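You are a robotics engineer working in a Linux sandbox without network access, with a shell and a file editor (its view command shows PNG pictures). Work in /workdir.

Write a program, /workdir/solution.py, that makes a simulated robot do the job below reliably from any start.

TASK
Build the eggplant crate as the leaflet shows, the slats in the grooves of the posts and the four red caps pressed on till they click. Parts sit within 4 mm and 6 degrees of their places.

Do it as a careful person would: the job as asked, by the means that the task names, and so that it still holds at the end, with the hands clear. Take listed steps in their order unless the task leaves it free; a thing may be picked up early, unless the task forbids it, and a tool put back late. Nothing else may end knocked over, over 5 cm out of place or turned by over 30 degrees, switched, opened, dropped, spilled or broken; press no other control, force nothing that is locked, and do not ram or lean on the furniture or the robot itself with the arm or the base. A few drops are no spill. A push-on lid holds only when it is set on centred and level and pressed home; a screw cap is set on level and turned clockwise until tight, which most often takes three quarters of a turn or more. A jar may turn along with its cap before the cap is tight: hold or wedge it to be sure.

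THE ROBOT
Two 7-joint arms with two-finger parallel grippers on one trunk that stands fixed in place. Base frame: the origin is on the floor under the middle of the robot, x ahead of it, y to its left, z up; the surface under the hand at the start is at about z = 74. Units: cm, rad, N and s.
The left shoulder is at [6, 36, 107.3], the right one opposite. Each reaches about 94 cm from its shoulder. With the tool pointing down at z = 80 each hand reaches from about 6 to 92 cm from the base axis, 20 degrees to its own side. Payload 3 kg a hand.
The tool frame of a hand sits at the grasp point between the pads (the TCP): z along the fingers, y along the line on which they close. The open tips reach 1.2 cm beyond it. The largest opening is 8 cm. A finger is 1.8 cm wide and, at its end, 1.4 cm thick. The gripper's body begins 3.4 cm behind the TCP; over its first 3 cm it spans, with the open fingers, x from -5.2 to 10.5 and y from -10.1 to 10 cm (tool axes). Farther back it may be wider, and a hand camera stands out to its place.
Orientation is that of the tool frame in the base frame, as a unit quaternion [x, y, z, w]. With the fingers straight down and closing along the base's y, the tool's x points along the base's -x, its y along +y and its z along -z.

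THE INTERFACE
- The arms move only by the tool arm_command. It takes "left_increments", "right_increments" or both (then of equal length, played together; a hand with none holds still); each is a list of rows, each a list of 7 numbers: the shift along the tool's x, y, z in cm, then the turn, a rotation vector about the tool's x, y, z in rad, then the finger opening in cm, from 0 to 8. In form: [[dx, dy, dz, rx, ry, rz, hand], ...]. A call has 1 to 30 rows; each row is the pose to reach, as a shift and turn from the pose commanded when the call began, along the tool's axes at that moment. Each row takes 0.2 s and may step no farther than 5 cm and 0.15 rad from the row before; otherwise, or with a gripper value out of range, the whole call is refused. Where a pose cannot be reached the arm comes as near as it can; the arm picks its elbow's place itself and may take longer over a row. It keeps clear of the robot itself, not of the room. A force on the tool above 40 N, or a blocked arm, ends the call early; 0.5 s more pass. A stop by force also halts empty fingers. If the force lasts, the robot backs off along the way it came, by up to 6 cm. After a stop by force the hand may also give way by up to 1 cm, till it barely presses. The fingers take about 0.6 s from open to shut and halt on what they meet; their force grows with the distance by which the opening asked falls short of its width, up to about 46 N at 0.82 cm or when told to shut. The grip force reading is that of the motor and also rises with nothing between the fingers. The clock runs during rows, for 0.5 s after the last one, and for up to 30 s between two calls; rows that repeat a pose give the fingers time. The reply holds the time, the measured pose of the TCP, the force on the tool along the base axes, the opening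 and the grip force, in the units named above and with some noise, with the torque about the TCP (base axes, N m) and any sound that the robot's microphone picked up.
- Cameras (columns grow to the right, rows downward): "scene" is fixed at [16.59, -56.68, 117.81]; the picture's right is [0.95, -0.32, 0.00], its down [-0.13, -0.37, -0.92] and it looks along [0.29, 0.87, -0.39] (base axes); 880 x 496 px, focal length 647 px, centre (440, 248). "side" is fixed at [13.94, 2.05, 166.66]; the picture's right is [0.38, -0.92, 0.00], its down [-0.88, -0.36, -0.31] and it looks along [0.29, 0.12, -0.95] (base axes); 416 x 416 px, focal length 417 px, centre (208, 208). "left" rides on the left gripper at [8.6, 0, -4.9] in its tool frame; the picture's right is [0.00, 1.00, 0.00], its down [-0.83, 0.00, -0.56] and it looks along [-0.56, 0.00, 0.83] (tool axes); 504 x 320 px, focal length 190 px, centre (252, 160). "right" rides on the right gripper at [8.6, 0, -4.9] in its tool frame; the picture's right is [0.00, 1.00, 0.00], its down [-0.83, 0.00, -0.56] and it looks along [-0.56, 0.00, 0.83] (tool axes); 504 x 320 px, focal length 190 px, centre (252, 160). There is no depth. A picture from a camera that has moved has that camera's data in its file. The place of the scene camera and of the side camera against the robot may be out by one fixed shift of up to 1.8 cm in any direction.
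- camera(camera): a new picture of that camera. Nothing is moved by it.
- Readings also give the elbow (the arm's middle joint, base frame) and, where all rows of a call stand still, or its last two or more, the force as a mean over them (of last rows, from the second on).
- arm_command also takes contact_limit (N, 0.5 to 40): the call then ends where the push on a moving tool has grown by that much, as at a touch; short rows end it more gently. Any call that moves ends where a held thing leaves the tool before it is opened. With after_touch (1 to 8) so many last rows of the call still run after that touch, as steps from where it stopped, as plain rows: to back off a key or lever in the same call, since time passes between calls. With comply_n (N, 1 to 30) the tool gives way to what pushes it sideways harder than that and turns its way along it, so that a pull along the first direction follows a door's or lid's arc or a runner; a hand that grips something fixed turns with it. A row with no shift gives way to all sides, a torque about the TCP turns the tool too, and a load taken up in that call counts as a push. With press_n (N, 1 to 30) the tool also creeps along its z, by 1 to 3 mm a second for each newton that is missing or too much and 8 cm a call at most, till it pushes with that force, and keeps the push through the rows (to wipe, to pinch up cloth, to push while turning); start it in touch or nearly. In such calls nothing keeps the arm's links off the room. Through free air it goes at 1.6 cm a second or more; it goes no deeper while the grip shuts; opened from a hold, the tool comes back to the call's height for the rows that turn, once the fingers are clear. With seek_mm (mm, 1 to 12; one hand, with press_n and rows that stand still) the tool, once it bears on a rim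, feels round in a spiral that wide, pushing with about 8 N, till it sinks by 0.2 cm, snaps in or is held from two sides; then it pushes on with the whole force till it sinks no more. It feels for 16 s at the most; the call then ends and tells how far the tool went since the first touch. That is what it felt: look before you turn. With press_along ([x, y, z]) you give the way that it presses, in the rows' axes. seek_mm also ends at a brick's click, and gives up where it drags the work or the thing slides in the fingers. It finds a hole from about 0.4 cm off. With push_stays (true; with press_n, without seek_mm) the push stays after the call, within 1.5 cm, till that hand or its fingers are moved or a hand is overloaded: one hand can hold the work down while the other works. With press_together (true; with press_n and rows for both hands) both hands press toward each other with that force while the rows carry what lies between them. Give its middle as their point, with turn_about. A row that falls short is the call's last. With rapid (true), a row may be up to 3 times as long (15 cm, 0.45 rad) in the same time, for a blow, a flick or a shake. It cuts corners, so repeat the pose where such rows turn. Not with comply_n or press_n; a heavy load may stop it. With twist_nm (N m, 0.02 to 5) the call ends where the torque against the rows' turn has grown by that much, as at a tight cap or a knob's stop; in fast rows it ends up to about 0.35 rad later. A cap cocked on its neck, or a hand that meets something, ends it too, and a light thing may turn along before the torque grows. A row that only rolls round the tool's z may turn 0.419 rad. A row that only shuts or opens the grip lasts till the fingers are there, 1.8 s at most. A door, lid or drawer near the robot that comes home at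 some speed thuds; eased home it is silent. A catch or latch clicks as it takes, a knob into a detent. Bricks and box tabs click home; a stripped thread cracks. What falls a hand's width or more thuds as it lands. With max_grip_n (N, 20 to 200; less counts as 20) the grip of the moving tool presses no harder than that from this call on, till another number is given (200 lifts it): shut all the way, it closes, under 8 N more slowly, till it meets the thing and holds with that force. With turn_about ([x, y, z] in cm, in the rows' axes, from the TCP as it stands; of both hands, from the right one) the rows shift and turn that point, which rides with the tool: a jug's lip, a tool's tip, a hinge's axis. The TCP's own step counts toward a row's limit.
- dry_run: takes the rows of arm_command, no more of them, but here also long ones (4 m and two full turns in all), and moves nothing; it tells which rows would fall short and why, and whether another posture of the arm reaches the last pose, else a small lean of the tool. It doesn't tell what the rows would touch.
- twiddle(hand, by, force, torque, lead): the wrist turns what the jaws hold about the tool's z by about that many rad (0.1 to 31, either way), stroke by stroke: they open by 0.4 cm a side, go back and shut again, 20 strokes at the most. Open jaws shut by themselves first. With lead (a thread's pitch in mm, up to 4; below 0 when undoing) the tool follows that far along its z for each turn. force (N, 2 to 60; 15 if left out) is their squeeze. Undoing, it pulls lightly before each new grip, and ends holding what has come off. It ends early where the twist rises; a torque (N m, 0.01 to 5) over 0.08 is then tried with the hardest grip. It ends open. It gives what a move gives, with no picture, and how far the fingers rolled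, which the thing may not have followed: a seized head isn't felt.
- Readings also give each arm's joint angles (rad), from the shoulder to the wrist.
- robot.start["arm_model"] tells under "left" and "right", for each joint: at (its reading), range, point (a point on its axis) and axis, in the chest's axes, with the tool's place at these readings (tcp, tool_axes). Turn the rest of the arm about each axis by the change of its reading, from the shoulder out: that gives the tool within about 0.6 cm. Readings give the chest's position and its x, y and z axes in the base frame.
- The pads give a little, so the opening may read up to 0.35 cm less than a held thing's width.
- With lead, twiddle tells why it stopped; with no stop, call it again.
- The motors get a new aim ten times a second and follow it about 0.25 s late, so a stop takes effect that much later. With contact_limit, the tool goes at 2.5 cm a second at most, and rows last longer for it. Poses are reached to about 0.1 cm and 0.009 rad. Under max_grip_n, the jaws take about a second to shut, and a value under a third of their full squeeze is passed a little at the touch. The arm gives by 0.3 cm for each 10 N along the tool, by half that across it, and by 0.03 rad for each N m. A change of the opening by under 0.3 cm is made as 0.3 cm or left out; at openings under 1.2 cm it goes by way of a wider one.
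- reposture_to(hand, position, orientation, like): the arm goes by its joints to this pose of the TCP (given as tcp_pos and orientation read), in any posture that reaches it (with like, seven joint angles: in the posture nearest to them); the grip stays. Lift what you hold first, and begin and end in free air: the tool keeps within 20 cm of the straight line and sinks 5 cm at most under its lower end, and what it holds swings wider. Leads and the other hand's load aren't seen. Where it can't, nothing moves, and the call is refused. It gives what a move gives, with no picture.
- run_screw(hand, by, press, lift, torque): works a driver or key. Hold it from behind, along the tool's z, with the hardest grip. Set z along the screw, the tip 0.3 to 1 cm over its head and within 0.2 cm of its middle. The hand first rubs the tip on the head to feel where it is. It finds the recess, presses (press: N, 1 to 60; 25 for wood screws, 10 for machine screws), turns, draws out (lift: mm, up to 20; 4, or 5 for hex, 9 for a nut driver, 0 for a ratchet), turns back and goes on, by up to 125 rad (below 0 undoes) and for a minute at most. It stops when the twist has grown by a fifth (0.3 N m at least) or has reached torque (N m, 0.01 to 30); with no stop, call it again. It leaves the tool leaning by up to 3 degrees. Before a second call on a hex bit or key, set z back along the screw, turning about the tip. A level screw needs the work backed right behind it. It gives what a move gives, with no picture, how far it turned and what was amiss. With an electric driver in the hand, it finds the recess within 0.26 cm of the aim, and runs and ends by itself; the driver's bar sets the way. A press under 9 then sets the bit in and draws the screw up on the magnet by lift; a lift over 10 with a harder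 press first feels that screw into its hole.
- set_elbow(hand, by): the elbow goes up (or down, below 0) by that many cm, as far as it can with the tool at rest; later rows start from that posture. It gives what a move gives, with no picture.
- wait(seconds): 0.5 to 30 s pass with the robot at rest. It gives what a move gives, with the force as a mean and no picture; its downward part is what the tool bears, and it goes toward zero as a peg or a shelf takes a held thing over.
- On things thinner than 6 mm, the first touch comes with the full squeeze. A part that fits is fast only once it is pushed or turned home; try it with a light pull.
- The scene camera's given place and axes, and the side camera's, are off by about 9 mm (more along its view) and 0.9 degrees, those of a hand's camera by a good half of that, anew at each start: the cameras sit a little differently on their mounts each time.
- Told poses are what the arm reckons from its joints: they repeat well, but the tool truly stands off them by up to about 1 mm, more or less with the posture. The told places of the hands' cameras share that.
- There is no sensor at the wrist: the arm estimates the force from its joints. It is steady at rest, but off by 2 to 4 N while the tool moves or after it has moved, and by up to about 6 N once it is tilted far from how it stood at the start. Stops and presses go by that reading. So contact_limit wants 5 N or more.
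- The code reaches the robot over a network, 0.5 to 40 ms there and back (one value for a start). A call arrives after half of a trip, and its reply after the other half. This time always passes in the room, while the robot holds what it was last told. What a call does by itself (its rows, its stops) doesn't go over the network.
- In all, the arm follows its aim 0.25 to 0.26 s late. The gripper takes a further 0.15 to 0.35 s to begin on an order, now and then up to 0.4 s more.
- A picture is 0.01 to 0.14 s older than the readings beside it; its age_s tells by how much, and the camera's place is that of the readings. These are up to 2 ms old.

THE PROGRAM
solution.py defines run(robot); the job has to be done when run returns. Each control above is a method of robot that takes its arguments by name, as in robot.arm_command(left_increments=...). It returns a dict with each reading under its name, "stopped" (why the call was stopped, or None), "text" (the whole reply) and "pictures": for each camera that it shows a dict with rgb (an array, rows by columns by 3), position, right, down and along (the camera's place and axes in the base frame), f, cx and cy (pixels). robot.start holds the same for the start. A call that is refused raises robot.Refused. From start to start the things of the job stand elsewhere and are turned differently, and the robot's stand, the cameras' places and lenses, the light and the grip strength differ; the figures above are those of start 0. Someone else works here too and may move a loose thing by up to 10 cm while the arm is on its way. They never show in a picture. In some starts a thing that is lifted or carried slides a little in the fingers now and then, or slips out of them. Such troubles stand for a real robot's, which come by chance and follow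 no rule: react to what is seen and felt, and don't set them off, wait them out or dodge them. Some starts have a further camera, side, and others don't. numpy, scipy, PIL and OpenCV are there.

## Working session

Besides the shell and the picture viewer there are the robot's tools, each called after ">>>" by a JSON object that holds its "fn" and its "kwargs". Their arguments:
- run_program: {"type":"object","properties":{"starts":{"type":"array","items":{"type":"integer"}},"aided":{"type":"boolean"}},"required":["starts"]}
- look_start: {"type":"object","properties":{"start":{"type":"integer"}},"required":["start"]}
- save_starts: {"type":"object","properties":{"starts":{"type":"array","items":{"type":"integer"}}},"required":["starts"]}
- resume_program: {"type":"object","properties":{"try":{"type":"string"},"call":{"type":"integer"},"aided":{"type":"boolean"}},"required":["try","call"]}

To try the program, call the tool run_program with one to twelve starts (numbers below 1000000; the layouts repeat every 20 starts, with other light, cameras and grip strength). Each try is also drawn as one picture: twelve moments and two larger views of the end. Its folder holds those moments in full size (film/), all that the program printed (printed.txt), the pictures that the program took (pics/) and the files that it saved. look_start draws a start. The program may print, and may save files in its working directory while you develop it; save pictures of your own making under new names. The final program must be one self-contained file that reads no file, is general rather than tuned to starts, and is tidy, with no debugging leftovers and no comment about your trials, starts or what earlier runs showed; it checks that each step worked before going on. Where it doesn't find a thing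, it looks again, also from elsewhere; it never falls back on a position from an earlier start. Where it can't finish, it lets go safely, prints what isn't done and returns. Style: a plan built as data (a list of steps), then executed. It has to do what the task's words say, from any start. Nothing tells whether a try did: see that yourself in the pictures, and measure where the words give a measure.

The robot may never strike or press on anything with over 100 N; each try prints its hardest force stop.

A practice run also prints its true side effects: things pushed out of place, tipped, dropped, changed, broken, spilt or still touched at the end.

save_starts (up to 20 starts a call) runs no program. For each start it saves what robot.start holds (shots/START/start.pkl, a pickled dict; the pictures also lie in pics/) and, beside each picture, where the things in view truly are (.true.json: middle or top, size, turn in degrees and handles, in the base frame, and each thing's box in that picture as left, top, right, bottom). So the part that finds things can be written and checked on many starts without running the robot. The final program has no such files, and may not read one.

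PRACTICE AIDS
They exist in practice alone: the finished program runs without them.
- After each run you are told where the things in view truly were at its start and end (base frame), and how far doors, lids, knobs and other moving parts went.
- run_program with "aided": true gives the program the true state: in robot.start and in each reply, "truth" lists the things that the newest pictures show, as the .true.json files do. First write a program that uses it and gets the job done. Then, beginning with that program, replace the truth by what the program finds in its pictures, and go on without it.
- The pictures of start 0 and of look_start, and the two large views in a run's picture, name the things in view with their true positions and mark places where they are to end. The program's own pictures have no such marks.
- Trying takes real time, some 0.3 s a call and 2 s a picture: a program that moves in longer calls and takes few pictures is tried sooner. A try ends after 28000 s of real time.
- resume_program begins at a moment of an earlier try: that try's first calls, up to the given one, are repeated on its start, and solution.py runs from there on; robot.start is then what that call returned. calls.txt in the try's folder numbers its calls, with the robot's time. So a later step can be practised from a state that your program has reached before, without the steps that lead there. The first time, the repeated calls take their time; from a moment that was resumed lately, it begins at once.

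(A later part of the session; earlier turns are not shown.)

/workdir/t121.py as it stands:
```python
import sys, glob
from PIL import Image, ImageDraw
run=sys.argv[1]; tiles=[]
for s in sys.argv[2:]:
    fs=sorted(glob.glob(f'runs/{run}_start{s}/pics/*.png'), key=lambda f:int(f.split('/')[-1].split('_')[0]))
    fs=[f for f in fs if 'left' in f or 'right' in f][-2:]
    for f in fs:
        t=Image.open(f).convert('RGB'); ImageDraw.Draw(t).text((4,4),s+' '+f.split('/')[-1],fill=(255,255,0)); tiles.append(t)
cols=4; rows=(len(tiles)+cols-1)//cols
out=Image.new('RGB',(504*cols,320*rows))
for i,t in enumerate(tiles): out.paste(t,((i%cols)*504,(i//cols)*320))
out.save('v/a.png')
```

View /workdir/v/a.png

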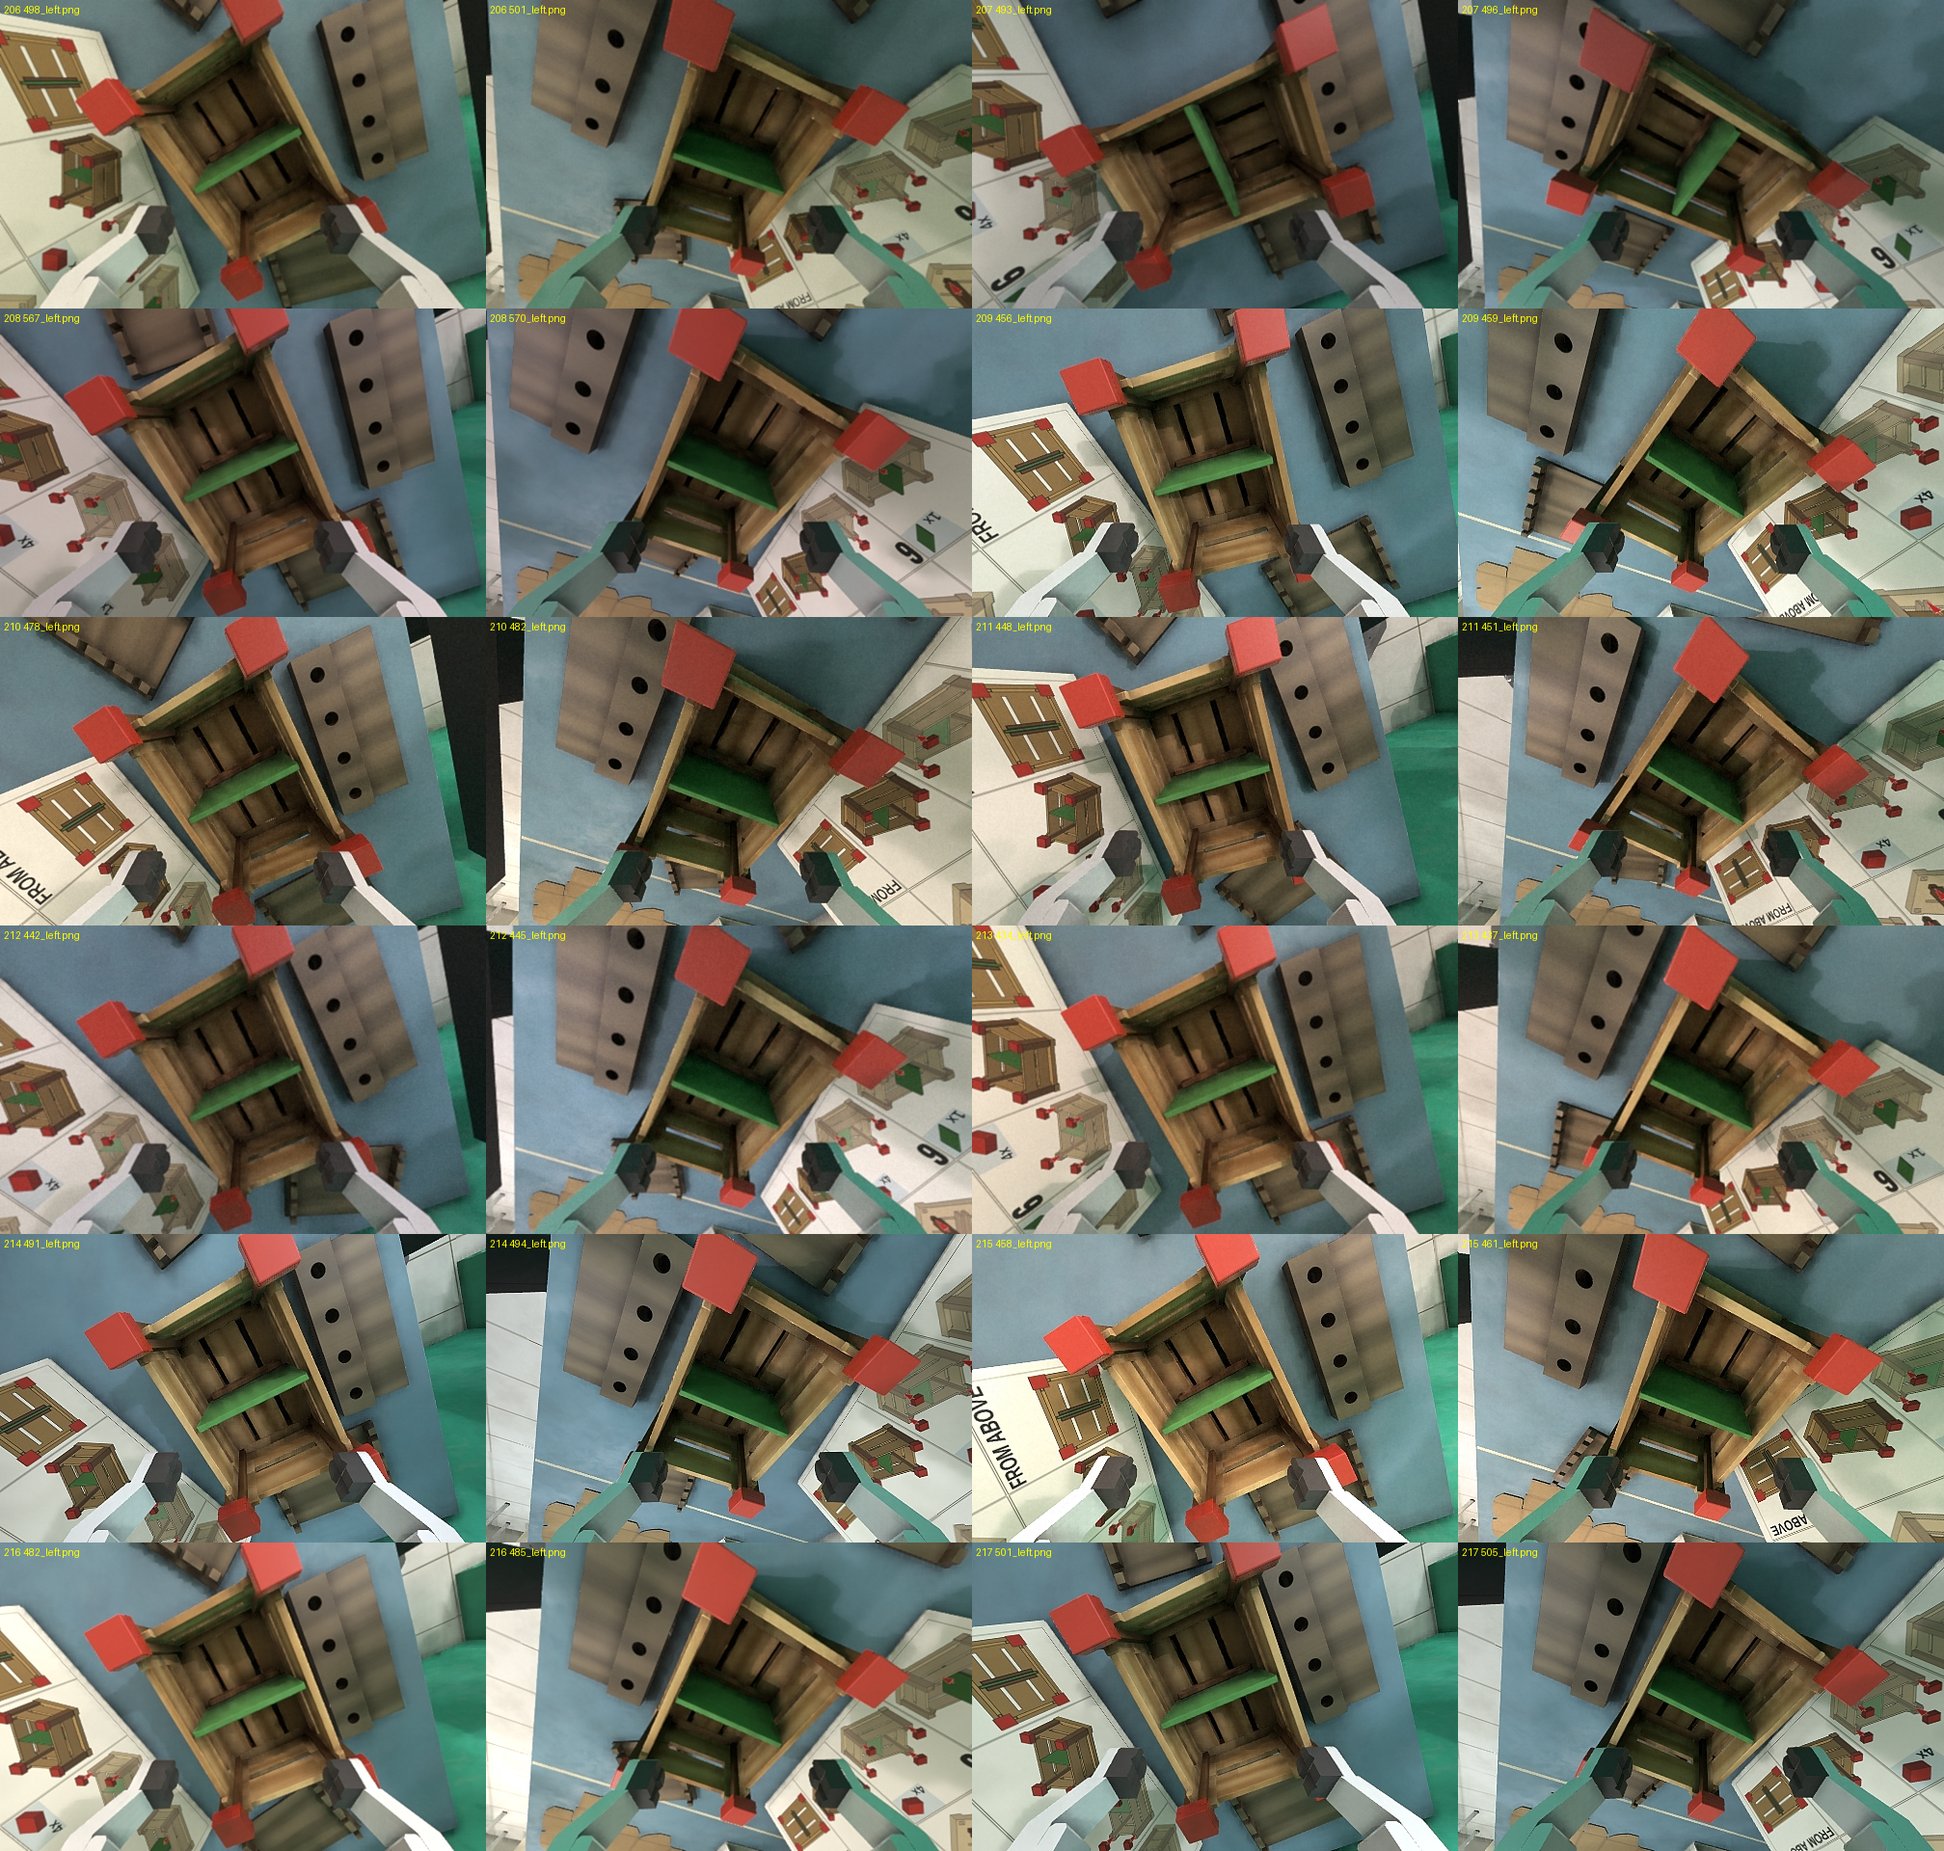

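>>> {"fn": "run_program", "kwargs": {"starts": [218,219,220,221,222,223,224,225,226,227,228,229]}}

```text
start 218: the program ran to its end; ended at 929 s after 434 calls; force stops 0; side effects: none; picture: runs/068_start218/film.png
truly, at the start (base frame, cm): crate floor middle [66.0, 19.2, 75.6], turned -93.0 degrees; corner post middle [52.6, 29.1, 80.1], turned -96.0 degrees; corner post middle [52.0, 23.7, 80.1], turned -6.0 degrees; corner post middle [51.5, 18.3, 80.1], turned -96.0 degrees; corner post middle [51.0, 13.0, 80.1], turned 174.0 degrees; long slat middle [60.2, 50.7, 77.0], turned -6.0 degrees; short slat middle [50.5, 1.7, 77.0], turned 27.0 degrees; long slat middle [59.8, 47.4, 77.0], turned -6.0 degrees; short slat middle [52.1, -1.3, 77.0], turned 27.0 degrees; long slat middle [59.5, 44.0, 77.0], turned -6.0 degrees; short slat middle [53.6, -4.3, 77.0], turned 27.0 degrees; long slat middle [59.1, 40.6, 77.0], turned -6.0 degrees; short slat middle [55.1, -7.4, 77.0], turned 27.0 degrees; divider middle [56.6, -10.4, 78.9], turned 27.0 degrees; corner cap middle [46.2, 31.2, 75.2], turned -60.0 degrees; corner cap middle [44.7, 22.6, 75.2], turned -28.0 degrees
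truly, at the end (base frame, cm): crate floor middle [66.0, 19.1, 75.6], turned -93.0 degrees; corner post middle [60.3, 28.9, 80.0], turned -93.0 degrees; corner post middle [59.3, 9.9, 80.0], turned -3.0 degrees; corner post middle [72.7, 28.2, 80.0], turned 177.0 degrees; corner post middle [71.7, 9.3, 80.0], turned 87.0 degrees; long slat middle [59.8, 19.4, 82.4], turned -93.0 degrees; short slat middle [65.4, 9.6, 78.0], turned -3.0 degrees; long slat middle [72.2, 18.7, 82.4], turned -93.0 degrees; short slat middle [66.5, 28.6, 78.0], turned -3.0 degrees; long slat middle [59.8, 19.5, 78.0], turned -93.0 degrees; short slat middle [65.5, 9.6, 82.4], turned -3.0 degrees; long slat middle [72.2, 18.8, 78.0], turned -93.0 degrees; short slat middle [66.6, 28.6, 82.4], turned -3.0 degrees; divider middle [65.9, 19.1, 79.9], turned -3.0 degrees; corner cap middle [72.7, 28.2, 85.6], turned -93.0 degrees; corner cap middle [71.7, 9.3, 85.6], turned -94.0 degrees

start 219: the program ran to its end; ended at 882 s after 422 calls; force stops 0; side effects: none; picture: runs/068_start219/film.png
truly, at the start (base frame, cm): crate floor middle [59.5, 15.0, 75.6], turned -88.0 degrees; corner post middle [46.5, 23.8, 80.1], turned -90.0 degrees; corner post middle [46.5, 18.4, 80.1], turned 0.0 degrees; corner post middle [46.5, 13.0, 80.1], turned -90.0 degrees; corner post middle [46.5, 7.6, 80.1], turned -180.0 degrees; long slat middle [53.2, 41.9, 77.0], turned -5.0 degrees; short slat middle [54.0, -4.7, 77.0], turned 0.0 degrees; long slat middle [52.9, 38.5, 77.0], turned -5.0 degrees; short slat middle [53.9, -8.1, 77.0], turned 0.0 degrees; long slat middle [52.6, 35.1, 77.0], turned -5.0 degrees; short slat middle [53.9, -11.5, 77.0], turned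 0.0 degrees; long slat middle [52.3, 31.7, 77.0], turned -5.0 degrees; short slat middle [53.9, -14.9, 77.0], turned 0.0 degrees; divider middle [53.9, -18.3, 78.9], turned 0.0 degrees; corner cap middle [39.3, 28.8, 74.8], turned 166.0 degrees; corner cap middle [42.1, -4.6, 74.8], turned 127.0 degrees
truly, at the end (base frame, cm): crate floor middle [59.5, 15.0, 75.6], turned -88.0 degrees; corner post middle [53.1, 24.4, 80.0], turned -88.0 degrees; corner post middle [53.6, 5.3, 80.0], turned 2.0 degrees; corner post middle [65.5, 24.7, 80.0], turned -178.0 degrees; corner post middle [66.0, 5.7, 80.0], turned 92.0 degrees; long slat middle [65.7, 15.2, 78.0], turned -88.0 degrees; short slat middle [59.8, 5.5, 78.0], turned 1.0 degrees; long slat middle [53.4, 14.9, 78.0], turned -88.0 degrees; short slat middle [59.3, 24.6, 78.0], turned 2.0 degrees; long slat middle [53.3, 14.9, 82.4], turned -88.0 degrees; short slat middle [59.9, 5.5, 82.4], turned 2.0 degrees; long slat middle [65.8, 15.2, 82.4], turned -88.0 degrees; short slat middle [59.4, 24.6, 82.4], turned 2.0 degrees; divider middle [59.5, 15.0, 79.9], turned 2.0 degrees; corner cap middle [53.6, 5.3, 85.6], turned -178.0 degrees; corner cap middle [66.0, 5.7, 85.6], turned 92.0 degrees

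start 220: the program ran to its end; ended at 1241 s after 584 calls; force stops 0; side effects: none; picture: runs/068_start220/film.png
truly, at the start (base frame, cm): crate floor middle [54.3, 16.8, 75.6], turned -86.0 degrees; corner post middle [36.4, 22.7, 80.1], turned -92.0 degrees; corner post middle [36.2, 17.3, 80.1], turned -2.0 degrees; corner post middle [36.1, 11.9, 80.1], turned -92.0 degrees; corner post middle [35.9, 6.5, 80.1], turned 178.0 degrees; long slat middle [45.6, 43.6, 77.0], turned -13.0 degrees; short slat middle [39.7, -1.2, 77.0], turned -5.0 degrees; long slat middle [44.8, 40.3, 77.0], turned -13.0 degrees; short slat middle [39.4, -4.6, 77.0], turned -5.0 degrees; long slat middle [44.0, 36.9, 77.0], turned -13.0 degrees; short slat middle [39.1, -7.9, 77.0], turned -5.0 degrees; long slat middle [43.2, 33.6, 77.0], turned -13.0 degrees; short slat middle [38.8, -11.3, 77.0], turned -5.0 degrees; divider middle [38.5, -14.7, 78.9], turned -5.0 degrees; corner cap middle [29.8, 19.1, 75.2], turned -141.0 degrees; corner cap middle [29.7, 34.9, 74.8], turned -82.0 degrees
truly, at the end (base frame, cm): crate floor middle [54.3, 17.0, 75.6], turned -86.0 degrees; corner post middle [61.1, 7.9, 80.0], turned 95.0 degrees; corner post middle [48.7, 7.2, 80.0], turned 4.0 degrees; corner post middle [47.5, 26.1, 80.0], turned -86.0 degrees; corner post middle [59.9, 26.9, 80.0], turned -176.0 degrees; long slat middle [60.4, 17.5, 82.4], turned -86.0 degrees; short slat middle [53.7, 26.6, 78.0], turned 4.0 degrees; long slat middle [48.1, 16.7, 82.4], turned -87.0 degrees; short slat middle [54.8, 7.5, 78.0], turned 3.0 degrees; long slat middle [60.4, 17.5, 78.0], turned -86.0 degrees; short slat middle [53.7, 26.6, 82.4],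 turned 4.0 degrees; long slat middle [48.1, 16.7, 78.0], turned -86.0 degrees; short slat middle [54.8, 7.5, 82.4], turned 4.0 degrees; divider middle [54.2, 17.0, 79.9], turned 4.0 degrees; corner cap middle [59.9, 26.9, 85.6], turned -176.0 degrees; corner cap middle [48.7, 7.2, 85.6], turned -86.0 degrees
Mishap: the post slipped out of the fingers
Mishap: the cap does not go in

start 221: the program ran to its end; ended at 917 s after 441 calls; force stops 0; side effects: none; picture: runs/068_start221/film.png
truly, at the start (base frame, cm): crate floor middle [51.1, 14.4, 75.6], turned -89.0 degrees; corner post middle [38.2, 23.8, 80.1], turned -96.0 degrees; corner post middle [37.6, 18.4, 80.1], turned -6.0 degrees; corner post middle [37.1, 13.0, 80.1], turned -96.0 degrees; corner post middle [36.5, 7.7, 80.1], turned 174.0 degrees; long slat middle [47.9, 45.3, 77.0], turned 11.0 degrees; short slat middle [46.8, -1.6, 77.0], turned -4.0 degrees; long slat middle [48.5, 41.9, 77.0], turned 11.0 degrees; short slat middle [46.5, -5.0, 77.0], turned -4.0 degrees; long slat middle [49.2, 38.6, 77.0], turned 11.0 degrees; short slat middle [46.3, -8.3, 77.0], turned -4.0 degrees; long slat middle [49.8, 35.3, 77.0], turned 11.0 degrees; short slat middle [46.0, -11.7, 77.0], turned -4.0 degrees; divider middle [45.8, -15.1, 78.9], turned -4.0 degrees; corner cap middle [33.7, 32.8, 74.8], turned 101.0 degrees; corner cap middle [29.5, 19.9, 75.2], turned -40.0 degrees
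truly, at the end (base frame, cm): crate floor middle [51.3, 14.5, 75.6], turned -89.0 degrees; corner post middle [57.4, 24.1, 80.0], turned -179.0 degrees; corner post middle [45.2, 4.9, 80.0], turned 0.0 degrees; corner post middle [45.0, 23.9, 80.0], turned -89.0 degrees; corner post middle [57.6, 5.0, 80.0], turned 90.0 degrees; long slat middle [45.1, 14.4, 82.4], turned -89.0 degrees; short slat middle [51.4, 5.0, 78.0], turned 1.0 degrees; long slat middle [57.4, 14.6, 82.4], turned -89.0 degrees; short slat middle [51.2, 23.9, 78.0], turned 1.0 degrees; long slat middle [45.1, 14.4, 78.0], turned -89.0 degrees; short slat middle [51.3, 24.0, 82.4], turned -179.0 degrees; long slat middle [57.4, 14.6, 78.0], turned -89.0 degrees; short slat middle [51.4, 5.0, 82.4], turned -179.0 degrees; divider middle [51.2, 14.5, 79.9], turned 0.0 degrees; corner cap middle [45.0, 23.9, 85.6], turned 90.0 degrees; corner cap middle [57.4, 24.1, 85.6], turned 0.0 degrees

start 222: the program ran to its end; ended at 1016 s after 492 calls; force stops 0; side effects: none; picture: runs/068_start222/film.png
truly, at the start (base frame, cm): crate floor middle [56.0, 22.1, 75.6], turned -88.0 degrees; corner post middle [41.9, 29.2, 80.1], turned -91.0 degrees; corner post middle [41.8, 23.8, 80.1], turned -1.0 degrees; corner post middle [41.7, 18.4, 80.1], turned -91.0 degrees; corner post middle [41.7, 13.0, 80.1], turned 179.0 degrees; long slat middle [53.7, 50.9, 77.0], turned -4.0 degrees; short slat middle [49.1, 6.7, 77.0], turned 4.0 degrees; long slat middle [53.5, 47.5, 77.0], turned -4.0 degrees; short slat middle [49.3, 3.3, 77.0], turned 4.0 degrees; long slat middle [53.3, 44.1, 77.0], turned -4.0 degrees; short slat middle [49.6, -0.1, 77.0], turned 4.0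 degrees; long slat middle [53.1, 40.7, 77.0], turned -4.0 degrees; short slat middle [49.8, -3.5, 77.0], turned 4.0 degrees; divider middle [50.0, -6.9, 78.9], turned 4.0 degrees; corner cap middle [34.3, 7.7, 74.8], turned -97.0 degrees; corner cap middle [36.2, 2.4, 74.8], turned 95.0 degrees
truly, at the end (base frame, cm): crate floor middle [56.1, 22.2, 75.6], turned -88.0 degrees; corner post middle [49.6, 31.6, 80.0], turned -88.0 degrees; corner post middle [62.6, 13.0, 80.0], turned 93.0 degrees; corner post middle [50.2, 12.6, 80.0], turned 2.0 degrees; corner post middle [62.0, 32.0, 80.0], turned -178.0 degrees; long slat middle [49.9, 22.2, 82.4], turned -88.0 degrees; short slat middle [56.3, 12.7, 78.0], turned 2.0 degrees; long slat middle [62.3, 22.5, 82.4], turned -88.0 degrees; short slat middle [55.8, 31.8, 78.0], turned 2.0 degrees; long slat middle [49.9, 22.2, 78.0], turned -88.0 degrees; short slat middle [56.4, 12.7, 82.4], turned 2.0 degrees; long slat middle [62.3, 22.5, 78.0], turned -88.0 degrees; short slat middle [55.9, 31.8, 82.4], turned 2.0 degrees; divider middle [56.1, 22.2, 79.9], turned 1.0 degrees; corner cap middle [50.2, 12.6, 85.6], turned -88.0 degrees; corner cap middle [62.0, 32.0, 85.6], turned 92.0 degrees

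start 223: the program ran to its end; ended at 1076 s after 523 calls; force stops 0; side effects: none; picture: runs/068_start223/film.png
truly, at the start (base frame, cm): crate floor middle [58.2, 21.5, 75.6], turned -87.0 degrees; corner post middle [42.0, 29.8, 80.1], turned -79.0 degrees; corner post middle [43.0, 24.5, 80.1], turned 11.0 degrees; corner post middle [44.0, 19.2, 80.1], turned -79.0 degrees; corner post middle [44.9, 13.9, 80.1], turned -169.0 degrees; long slat middle [49.4, 50.7, 77.0], turned 23.0 degrees; short slat middle [49.4, 4.4, 77.0], turned 9.0 degrees; long slat middle [50.7, 47.6, 77.0], turned 23.0 degrees; short slat middle [50.0, 1.1, 77.0], turned 9.0 degrees; long slat middle [52.1, 44.5, 77.0], turned 23.0 degrees; short slat middle [50.5, -2.3, 77.0], turned 9.0 degrees; long slat middle [53.4, 41.4, 77.0], turned 23.0 degrees; short slat middle [51.1, -5.7, 77.0], turned 9.0 degrees; divider middle [51.6, -9.0, 78.9], turned 9.0 degrees; corner cap middle [36.3, 39.9, 74.8], turned 145.0 degrees; corner cap middle [39.1, -2.5, 74.8], turned -55.0 degrees
truly, at the end (base frame, cm): crate floor middle [58.3, 21.5, 75.6], turned -87.0 degrees; corner post middle [51.6, 30.7, 80.0], turned -87.0 degrees; corner post middle [52.5, 11.7, 80.0], turned 3.0 degrees; corner post middle [64.1, 31.3, 80.0], turned -178.0 degrees; corner post middle [64.9, 12.3, 80.0], turned 93.0 degrees; long slat middle [52.1, 21.1, 78.0], turned -88.0 degrees; short slat middle [58.7, 12.0, 78.0], turned 3.0 degrees; long slat middle [64.5, 21.9, 78.0], turned -87.0 degrees; short slat middle [57.9, 31.0, 78.0], turned 3.0 degrees; long slat middle [64.5, 21.9, 82.4], turned -88.0 degrees; short slat middle [58.7, 12.0, 82.4], turned 3.0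 degrees; long slat middle [52.1, 21.2, 82.4], turned -88.0 degrees; short slat middle [57.9, 31.0, 82.4], turned 3.0 degrees; divider middle [58.2, 21.5, 79.9], turned 2.0 degrees; corner cap middle [51.6, 30.7, 85.6], turned -87.0 degrees; corner cap middle [52.5, 11.7, 85.6], turned -88.0 degrees

start 224: the program ran to its end; ended at 871 s after 416 calls; force stops 0; side effects: none; picture: runs/068_start224/film.png
truly, at the start (base frame, cm): crate floor middle [51.0, 14.3, 75.6], turned -92.0 degrees; corner post middle [36.9, 22.4, 80.1], turned -88.0 degrees; corner post middle [37.1, 17.0, 80.1], turned 2.0 degrees; corner post middle [37.2, 11.6, 80.1], turned -88.0 degrees; corner post middle [37.4, 6.2, 80.1], turned -178.0 degrees; long slat middle [53.8, 41.7, 77.0], turned -16.0 degrees; short slat middle [54.2, -4.8, 77.0], turned -6.0 degrees; long slat middle [52.8, 38.5, 77.0], turned -16.0 degrees; short slat middle [53.8, -8.2, 77.0], turned -6.0 degrees; long slat middle [51.9, 35.2, 77.0], turned -16.0 degrees; short slat middle [53.5, -11.6, 77.0], turned -6.0 degrees; long slat middle [50.9, 31.9, 77.0], turned -16.0 degrees; short slat middle [53.1, -14.9, 77.0], turned -6.0 degrees; divider middle [52.7, -18.3, 78.9], turned -6.0 degrees; corner cap middle [36.4, 43.7, 74.8], turned 88.0 degrees; corner cap middle [37.1, 36.9, 74.8], turned -112.0 degrees
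truly, at the end (base frame, cm): crate floor middle [51.2, 14.3, 75.6], turned -92.0 degrees; corner post middle [57.1, 4.6, 80.0], turned 88.0 degrees; corner post middle [44.7, 5.0, 80.0], turned -2.0 degrees; corner post middle [45.3, 24.0, 80.0], turned -92.0 degrees; corner post middle [57.7, 23.6, 80.0], turned 178.0 degrees; long slat middle [45.0, 14.4, 82.4], turned -92.0 degrees; short slat middle [51.5, 23.8, 78.0], turned -2.0 degrees; long slat middle [57.4, 14.1, 82.4], turned -91.0 degrees; short slat middle [51.0, 4.8, 78.0], turned -1.0 degrees; long slat middle [57.4, 14.1, 78.0], turned -92.0 degrees; short slat middle [51.5, 23.8, 82.4], turned -2.0 degrees; long slat middle [45.0, 14.4, 78.0], turned -92.0 degrees; short slat middle [51.0, 4.8, 82.4], turned -2.0 degrees; divider middle [51.3, 14.3, 79.9], turned -1.0 degrees; corner cap middle [44.7, 5.0, 85.6], turned 88.0 degrees; corner cap middle [57.1, 4.6, 85.6], turned -92.0 degrees

start 225: the program ran to its end; ended at 979 s after 471 calls; force stops 0; side effects: none; picture: runs/068_start225/film.png
truly, at the start (base frame, cm): crate floor middle [53.1, 20.0, 75.6], turned -88.0 degrees; corner post middle [40.2, 28.4, 80.1], turned -90.0 degrees; corner post middle [40.2, 23.0, 80.1], turned 0.0 degrees; corner post middle [40.2, 17.6, 80.1], turned -90.0 degrees; corner post middle [40.3, 12.2, 80.1], turned -180.0 degrees; long slat middle [51.1, 50.0, 77.0], turned 8.0 degrees; short slat middle [54.3, 4.7, 77.0], turned 1.0 degrees; long slat middle [51.6, 46.6, 77.0], turned 8.0 degrees; short slat middle [54.4, 1.3, 77.0], turned 1.0 degrees; long slat middle [52.0, 43.2, 77.0], turned 8.0 degrees; short slat middle [54.4, -2.1, 77.0], turned 1.0 degrees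; long slat middle [52.5, 39.9, 77.0], turned 8.0 degrees; short slat middle [54.5, -5.5, 77.0], turned 1.0 degrees; divider middle [54.5, -8.9, 78.9], turned 1.0 degrees; corner cap middle [32.7, 22.7, 75.2], turned 94.0 degrees; corner cap middle [38.1, 48.7, 74.8], turned -164.0 degrees
truly, at the end (base frame, cm): crate floor middle [53.1, 20.1, 75.6], turned -88.0 degrees; corner post middle [46.6, 29.5, 80.0], turned -88.0 degrees; corner post middle [59.7, 10.9, 80.0], turned 92.0 degrees; corner post middle [47.3, 10.4, 80.0], turned 2.0 degrees; corner post middle [59.0, 29.8, 80.0], turned -178.0 degrees; long slat middle [47.0, 20.0, 82.4], turned -88.0 degrees; short slat middle [53.6, 10.7, 78.0], turned 2.0 degrees; long slat middle [59.4, 20.4, 82.4], turned -88.0 degrees; short slat middle [52.9, 29.7, 78.0], turned 2.0 degrees; long slat middle [46.9, 20.0, 78.0], turned -88.0 degrees; short slat middle [52.9, 29.7, 82.4], turned -178.0 degrees; long slat middle [59.4, 20.4, 78.0], turned -88.0 degrees; short slat middle [53.6, 10.7, 82.4], turned -178.0 degrees; divider middle [53.1, 20.2, 79.9], turned 2.0 degrees; corner cap middle [59.0, 29.8, 85.6], turned 91.0 degrees; corner cap middle [46.6, 29.5, 85.6], turned 2.0 degrees

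start 226: the program ran to its end; ended at 936 s after 438 calls; force stops 0; side effects: none; picture: runs/068_start226/film.png
truly, at the start (base frame, cm): crate floor middle [53.4, 14.6, 75.6], turned -84.0 degrees; corner post middle [38.0, 23.9, 80.1], turned -93.0 degrees; corner post middle [37.7, 18.5, 80.1], turned -3.0 degrees; corner post middle [37.5, 13.1, 80.1], turned -93.0 degrees; corner post middle [37.2, 7.7, 80.1], turned 177.0 degrees; long slat middle [50.8, 44.9, 77.0], turned -8.0 degrees; short slat middle [48.3, -4.7, 77.0], turned 25.0 degrees; long slat middle [50.3, 41.5, 77.0], turned -8.0 degrees; short slat middle [49.7, -7.7, 77.0], turned 25.0 degrees; long slat middle [49.9, 38.2, 77.0], turned -8.0 degrees; short slat middle [51.2, -10.8, 77.0], turned 25.0 degrees; long slat middle [49.4, 34.8, 77.0], turned -8.0 degrees; short slat middle [52.6, -13.9, 77.0], turned 25.0 degrees; divider middle [54.1, -17.0, 78.9], turned 25.0 degrees; corner cap middle [33.6, 36.0, 74.8], turned 34.0 degrees; corner cap middle [29.1, 14.7, 75.1], turned -6.0 degrees
truly, at the end (base frame, cm): crate floor middle [53.4, 14.8, 75.6], turned -84.0 degrees; corner post middle [60.5, 5.9, 80.0], turned 94.0 degrees; corner post middle [48.3, 4.7, 80.0], turned 6.0 degrees; corner post middle [46.3, 23.5, 80.0], turned -84.0 degrees; corner post middle [58.7, 24.8, 80.0], turned -174.0 degrees; long slat middle [59.6, 15.4, 82.4], turned -84.0 degrees; short slat middle [52.4, 24.1, 78.0], turned 6.0 degrees; long slat middle [47.3, 14.1, 82.4], turned -84.0 degrees; short slat middle [54.4, 5.4, 78.0], turned 6.0 degrees; long slat middle [47.3, 14.1, 78.0], turned -84.0 degrees; short slat middle [52.5, 24.2, 82.4], turned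 6.0 degrees; long slat middle [59.6, 15.4, 78.0], turned -84.0 degrees; short slat middle [54.4, 5.4, 82.4], turned 6.0 degrees; divider middle [53.4, 14.8, 79.9], turned 6.0 degrees; corner cap middle [48.3, 4.7, 85.6], turned 5.0 degrees; corner cap middle [60.5, 5.9, 85.6], turned 5.0 degrees

start 227: the program ran to its end; ended at 1346 s after 690 calls; force stops 0; side effects: none; picture: runs/068_start227/film.png
truly, at the start (base frame, cm): crate floor middle [52.2, 19.3, 75.6], turned 178.0 degrees; corner post middle [36.5, 23.8, 80.1], turned -90.0 degrees; corner post middle [36.5, 18.4, 80.1], turned 0.0 degrees; corner post middle [36.5, 13.0, 80.1], turned -90.0 degrees; corner post middle [36.5, 7.6, 80.1], turned -180.0 degrees; long slat middle [43.8, 42.1, 77.0], turned -1.0 degrees; short slat middle [51.4, -2.0, 77.0], turned -2.0 degrees; long slat middle [43.7, 38.7, 77.0], turned -1.0 degrees; short slat middle [51.3, -5.4, 77.0], turned -2.0 degrees; long slat middle [43.7, 35.3, 77.0], turned -1.0 degrees; short slat middle [51.2, -8.8, 77.0], turned -2.0 degrees; long slat middle [43.7, 31.9, 77.0], turned -1.0 degrees; short slat middle [51.1, -12.2, 77.0], turned -2.0 degrees; divider middle [51.0, -15.6, 78.9], turned -2.0 degrees; corner cap middle [32.5, 48.1, 74.8], turned -174.0 degrees; corner cap middle [30.7, 34.7, 74.8], turned -12.0 degrees
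truly, at the end (base frame, cm): crate floor middle [52.2, 17.6, 75.6], turned 178.0 degrees; corner post middle [42.9, 24.0, 80.0], turned -92.0 degrees; corner post middle [61.9, 23.5, 80.0], turned 178.0 degrees; corner post middle [42.5, 11.6, 80.0], turned -2.0 degrees; corner post middle [61.5, 11.1, 80.0], turned 88.0 degrees; long slat middle [52.0, 11.3, 78.0], turned -2.0 degrees; short slat middle [42.7, 17.8, 78.0], turned -92.0 degrees; long slat middle [52.4, 23.8, 78.0], turned -2.0 degrees; short slat middle [61.6, 17.3, 78.0], turned 88.0 degrees; long slat middle [52.3, 23.8, 82.4], turned -2.0 degrees; short slat middle [42.6, 17.8, 82.4], turned -92.0 degrees; long slat middle [52.0, 11.3, 82.4], turned -2.0 degrees; short slat middle [61.6, 17.3, 82.4], turned -92.0 degrees; divider middle [52.2, 17.6, 79.9], turned -92.0 degrees; corner cap middle [61.9, 23.5, 85.6], turned 178.0 degrees; corner cap middle [61.5, 11.1, 85.6], turned 90.0 degrees
Mishap: the hand has no room to set the divider in
Mishap: the cap is not where it was
Mishap: the cap slipped out of the fingers

start 228: the program ran to its end; ended at 2377 s after 1106 calls; force stops 0; side effects: none; picture: runs/068_start228/film.png
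truly, at the start (base frame, cm): crate floor middle [72.6, 14.5, 75.6], turned -88.0 degrees; corner post middle [56.0, 23.9, 80.1], turned -94.0 degrees; corner post middle [55.7, 18.5, 80.1], turned -4.0 degrees; corner post middle [55.3, 13.1, 80.1], turned -94.0 degrees; corner post middle [55.0, 7.8, 80.1], turned 176.0 degrees; long slat middle [65.8, 41.4, 77.0], turned 1.0 degrees; short slat middle [74.8, -0.7, 77.0], turned -7.0 degrees; long slat middle [65.9, 38.0, 77.0], turned 1.0 degrees; short slat middle [74.4, -4.0, 77.0], turned -7.0 degrees; long slat middle [65.9, 34.6, 77.0], turned 1.0 degrees; short slat middle [74.0, -7.4, 77.0], turned -7.0 degrees; long slat middle [66.0, 31.2, 77.0], turned 1.0 degrees; short slat middle [73.6, -10.8, 77.0], turned -7.0 degrees; divider middle [73.2, -14.2, 78.9], turned -7.0 degrees; corner cap middle [76.6, 48.4, 74.8], turned -167.0 degrees; corner cap middle [50.5, 6.8, 75.2], turned 97.0 degrees
truly, at the end (base frame, cm): crate floor middle [72.7, 14.2, 75.6], turned -88.0 degrees; corner post middle [66.1, 23.4, 80.0], turned -88.0 degrees; corner post middle [67.0, 4.4, 80.0], turned 2.0 degrees; corner post middle [78.5, 23.9, 80.0], turned -177.0 degrees; corner post middle [79.3, 4.9, 80.0], turned 93.0 degrees; long slat middle [79.0, 14.4, 78.0], turned -88.0 degrees; short slat middle [73.2, 4.6, 78.0], turned -177.0 degrees; long slat middle [66.6, 13.9, 78.0], turned -87.0 degrees; short slat middle [72.4, 23.6, 78.0], turned 2.0 degrees; long slat middle [66.6, 13.9, 82.4], turned -87.0 degrees; short slat middle [72.4, 23.7, 82.4], turned 2.0 degrees; long slat middle [79.0, 14.4, 82.4], turned -88.0 degrees; short slat middle [73.2, 4.6, 82.4], turned 2.0 degrees; divider middle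 [72.1, -17.2, 75.8], turned -5.0 degrees; corner cap middle [76.6, 48.4, 74.8], turned -167.0 degrees; corner cap middle [50.5, 6.8, 75.2], turned 97.0 degrees
Mishap: the short slat slipped out of the fingers
Mishap: the short slat slipped out of the fingers
Mishap: the long slat slipped out of the fingers
Mishap: the short slat slipped out of the fingers
Mishap: the divider slipped out of the fingers
Mishap: no divider can be brought to its place
Mishap: no divider can be brought to its place
Mishap: no divider can be brought to its place
Mishap: no divider can be brought to its place
Mishap: no divider can be brought to its place
Mishap: no divider can be brought to its place
Mishap: no divider can be brought to its place
Mishap: no divider can be brought to its place
Mishap: no divider can be brought to its place
Not done: divider, cap, cap, cap, cap

start 229: the program ran to its end; ended at 926 s after 417 calls; force stops 0; side effects: none; picture: runs/068_start229/film.png
truly, at the start (base frame, cm): crate floor middle [69.6, 24.8, 75.6], turned -97.0 degrees; corner post middle [52.1, 33.5, 80.1], turned -90.0 degrees; corner post middle [52.2, 28.1, 80.1], turned 0.0 degrees; corner post middle [52.2, 22.7, 80.1], turned -90.0 degrees; corner post middle [52.2, 17.3, 80.1], turned -180.0 degrees; long slat middle [60.0, 55.5, 77.0], turned 7.0 degrees; short slat middle [56.7, 9.7, 77.0], turned 0.0 degrees; long slat middle [60.4, 52.1, 77.0], turned 7.0 degrees; short slat middle [56.7, 6.3, 77.0], turned 0.0 degrees; long slat middle [60.8, 48.8, 77.0], turned 7.0 degrees; short slat middle [56.7, 2.9, 77.0], turned 0.0 degrees; long slat middle [61.2, 45.4, 77.0], turned 7.0 degrees; short slat middle [56.7, -0.5, 77.0], turned 0.0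 degrees; divider middle [56.7, -3.9, 78.9], turned 0.0 degrees; corner cap middle [44.6, 46.5, 74.8], turned 55.0 degrees; corner cap middle [45.1, 32.4, 75.2], turned 38.0 degrees
truly, at the end (base frame, cm): crate floor middle [69.9, 24.8, 75.6], turned -97.0 degrees; corner post middle [74.9, 14.5, 80.0], turned 83.0 degrees; corner post middle [62.6, 16.2, 80.0], turned -8.0 degrees; corner post middle [65.0, 35.0, 80.0], turned -97.0 degrees; corner post middle [77.3, 33.5, 80.0], turned 173.0 degrees; long slat middle [76.1, 24.0, 82.4], turned -97.0 degrees; short slat middle [71.2, 34.2, 78.0], turned -7.0 degrees; long slat middle [63.9, 25.6, 82.4], turned -97.0 degrees; short slat middle [68.8, 15.4, 78.0], turned -8.0 degrees; long slat middle [76.2, 24.1, 78.0], turned 83.0 degrees; short slat middle [71.2, 34.3, 82.4], turned -7.0 degrees; long slat middle [63.9, 25.7, 78.0], turned -97.0 degrees; short slat middle [68.8, 15.3, 82.4], turned -8.0 degrees; divider middle [70.0, 24.8, 79.9], turned -7.0 degrees; corner cap middle [77.3, 33.5, 85.6], turned 83.0 degrees; corner cap middle [62.6, 16.2, 85.6], turned 82.0 degrees
```

```bash
cd /workdir && cmp solution.py good_067.py && echo same && python t121.py 068 218 219 220 221 222 223 224 225 226 227 229 2>&1 | tail -5; ls runs/068_start228 | head
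```

```text
same
calls.txt
film
film.png
pics
printed.txt
solution.py
```

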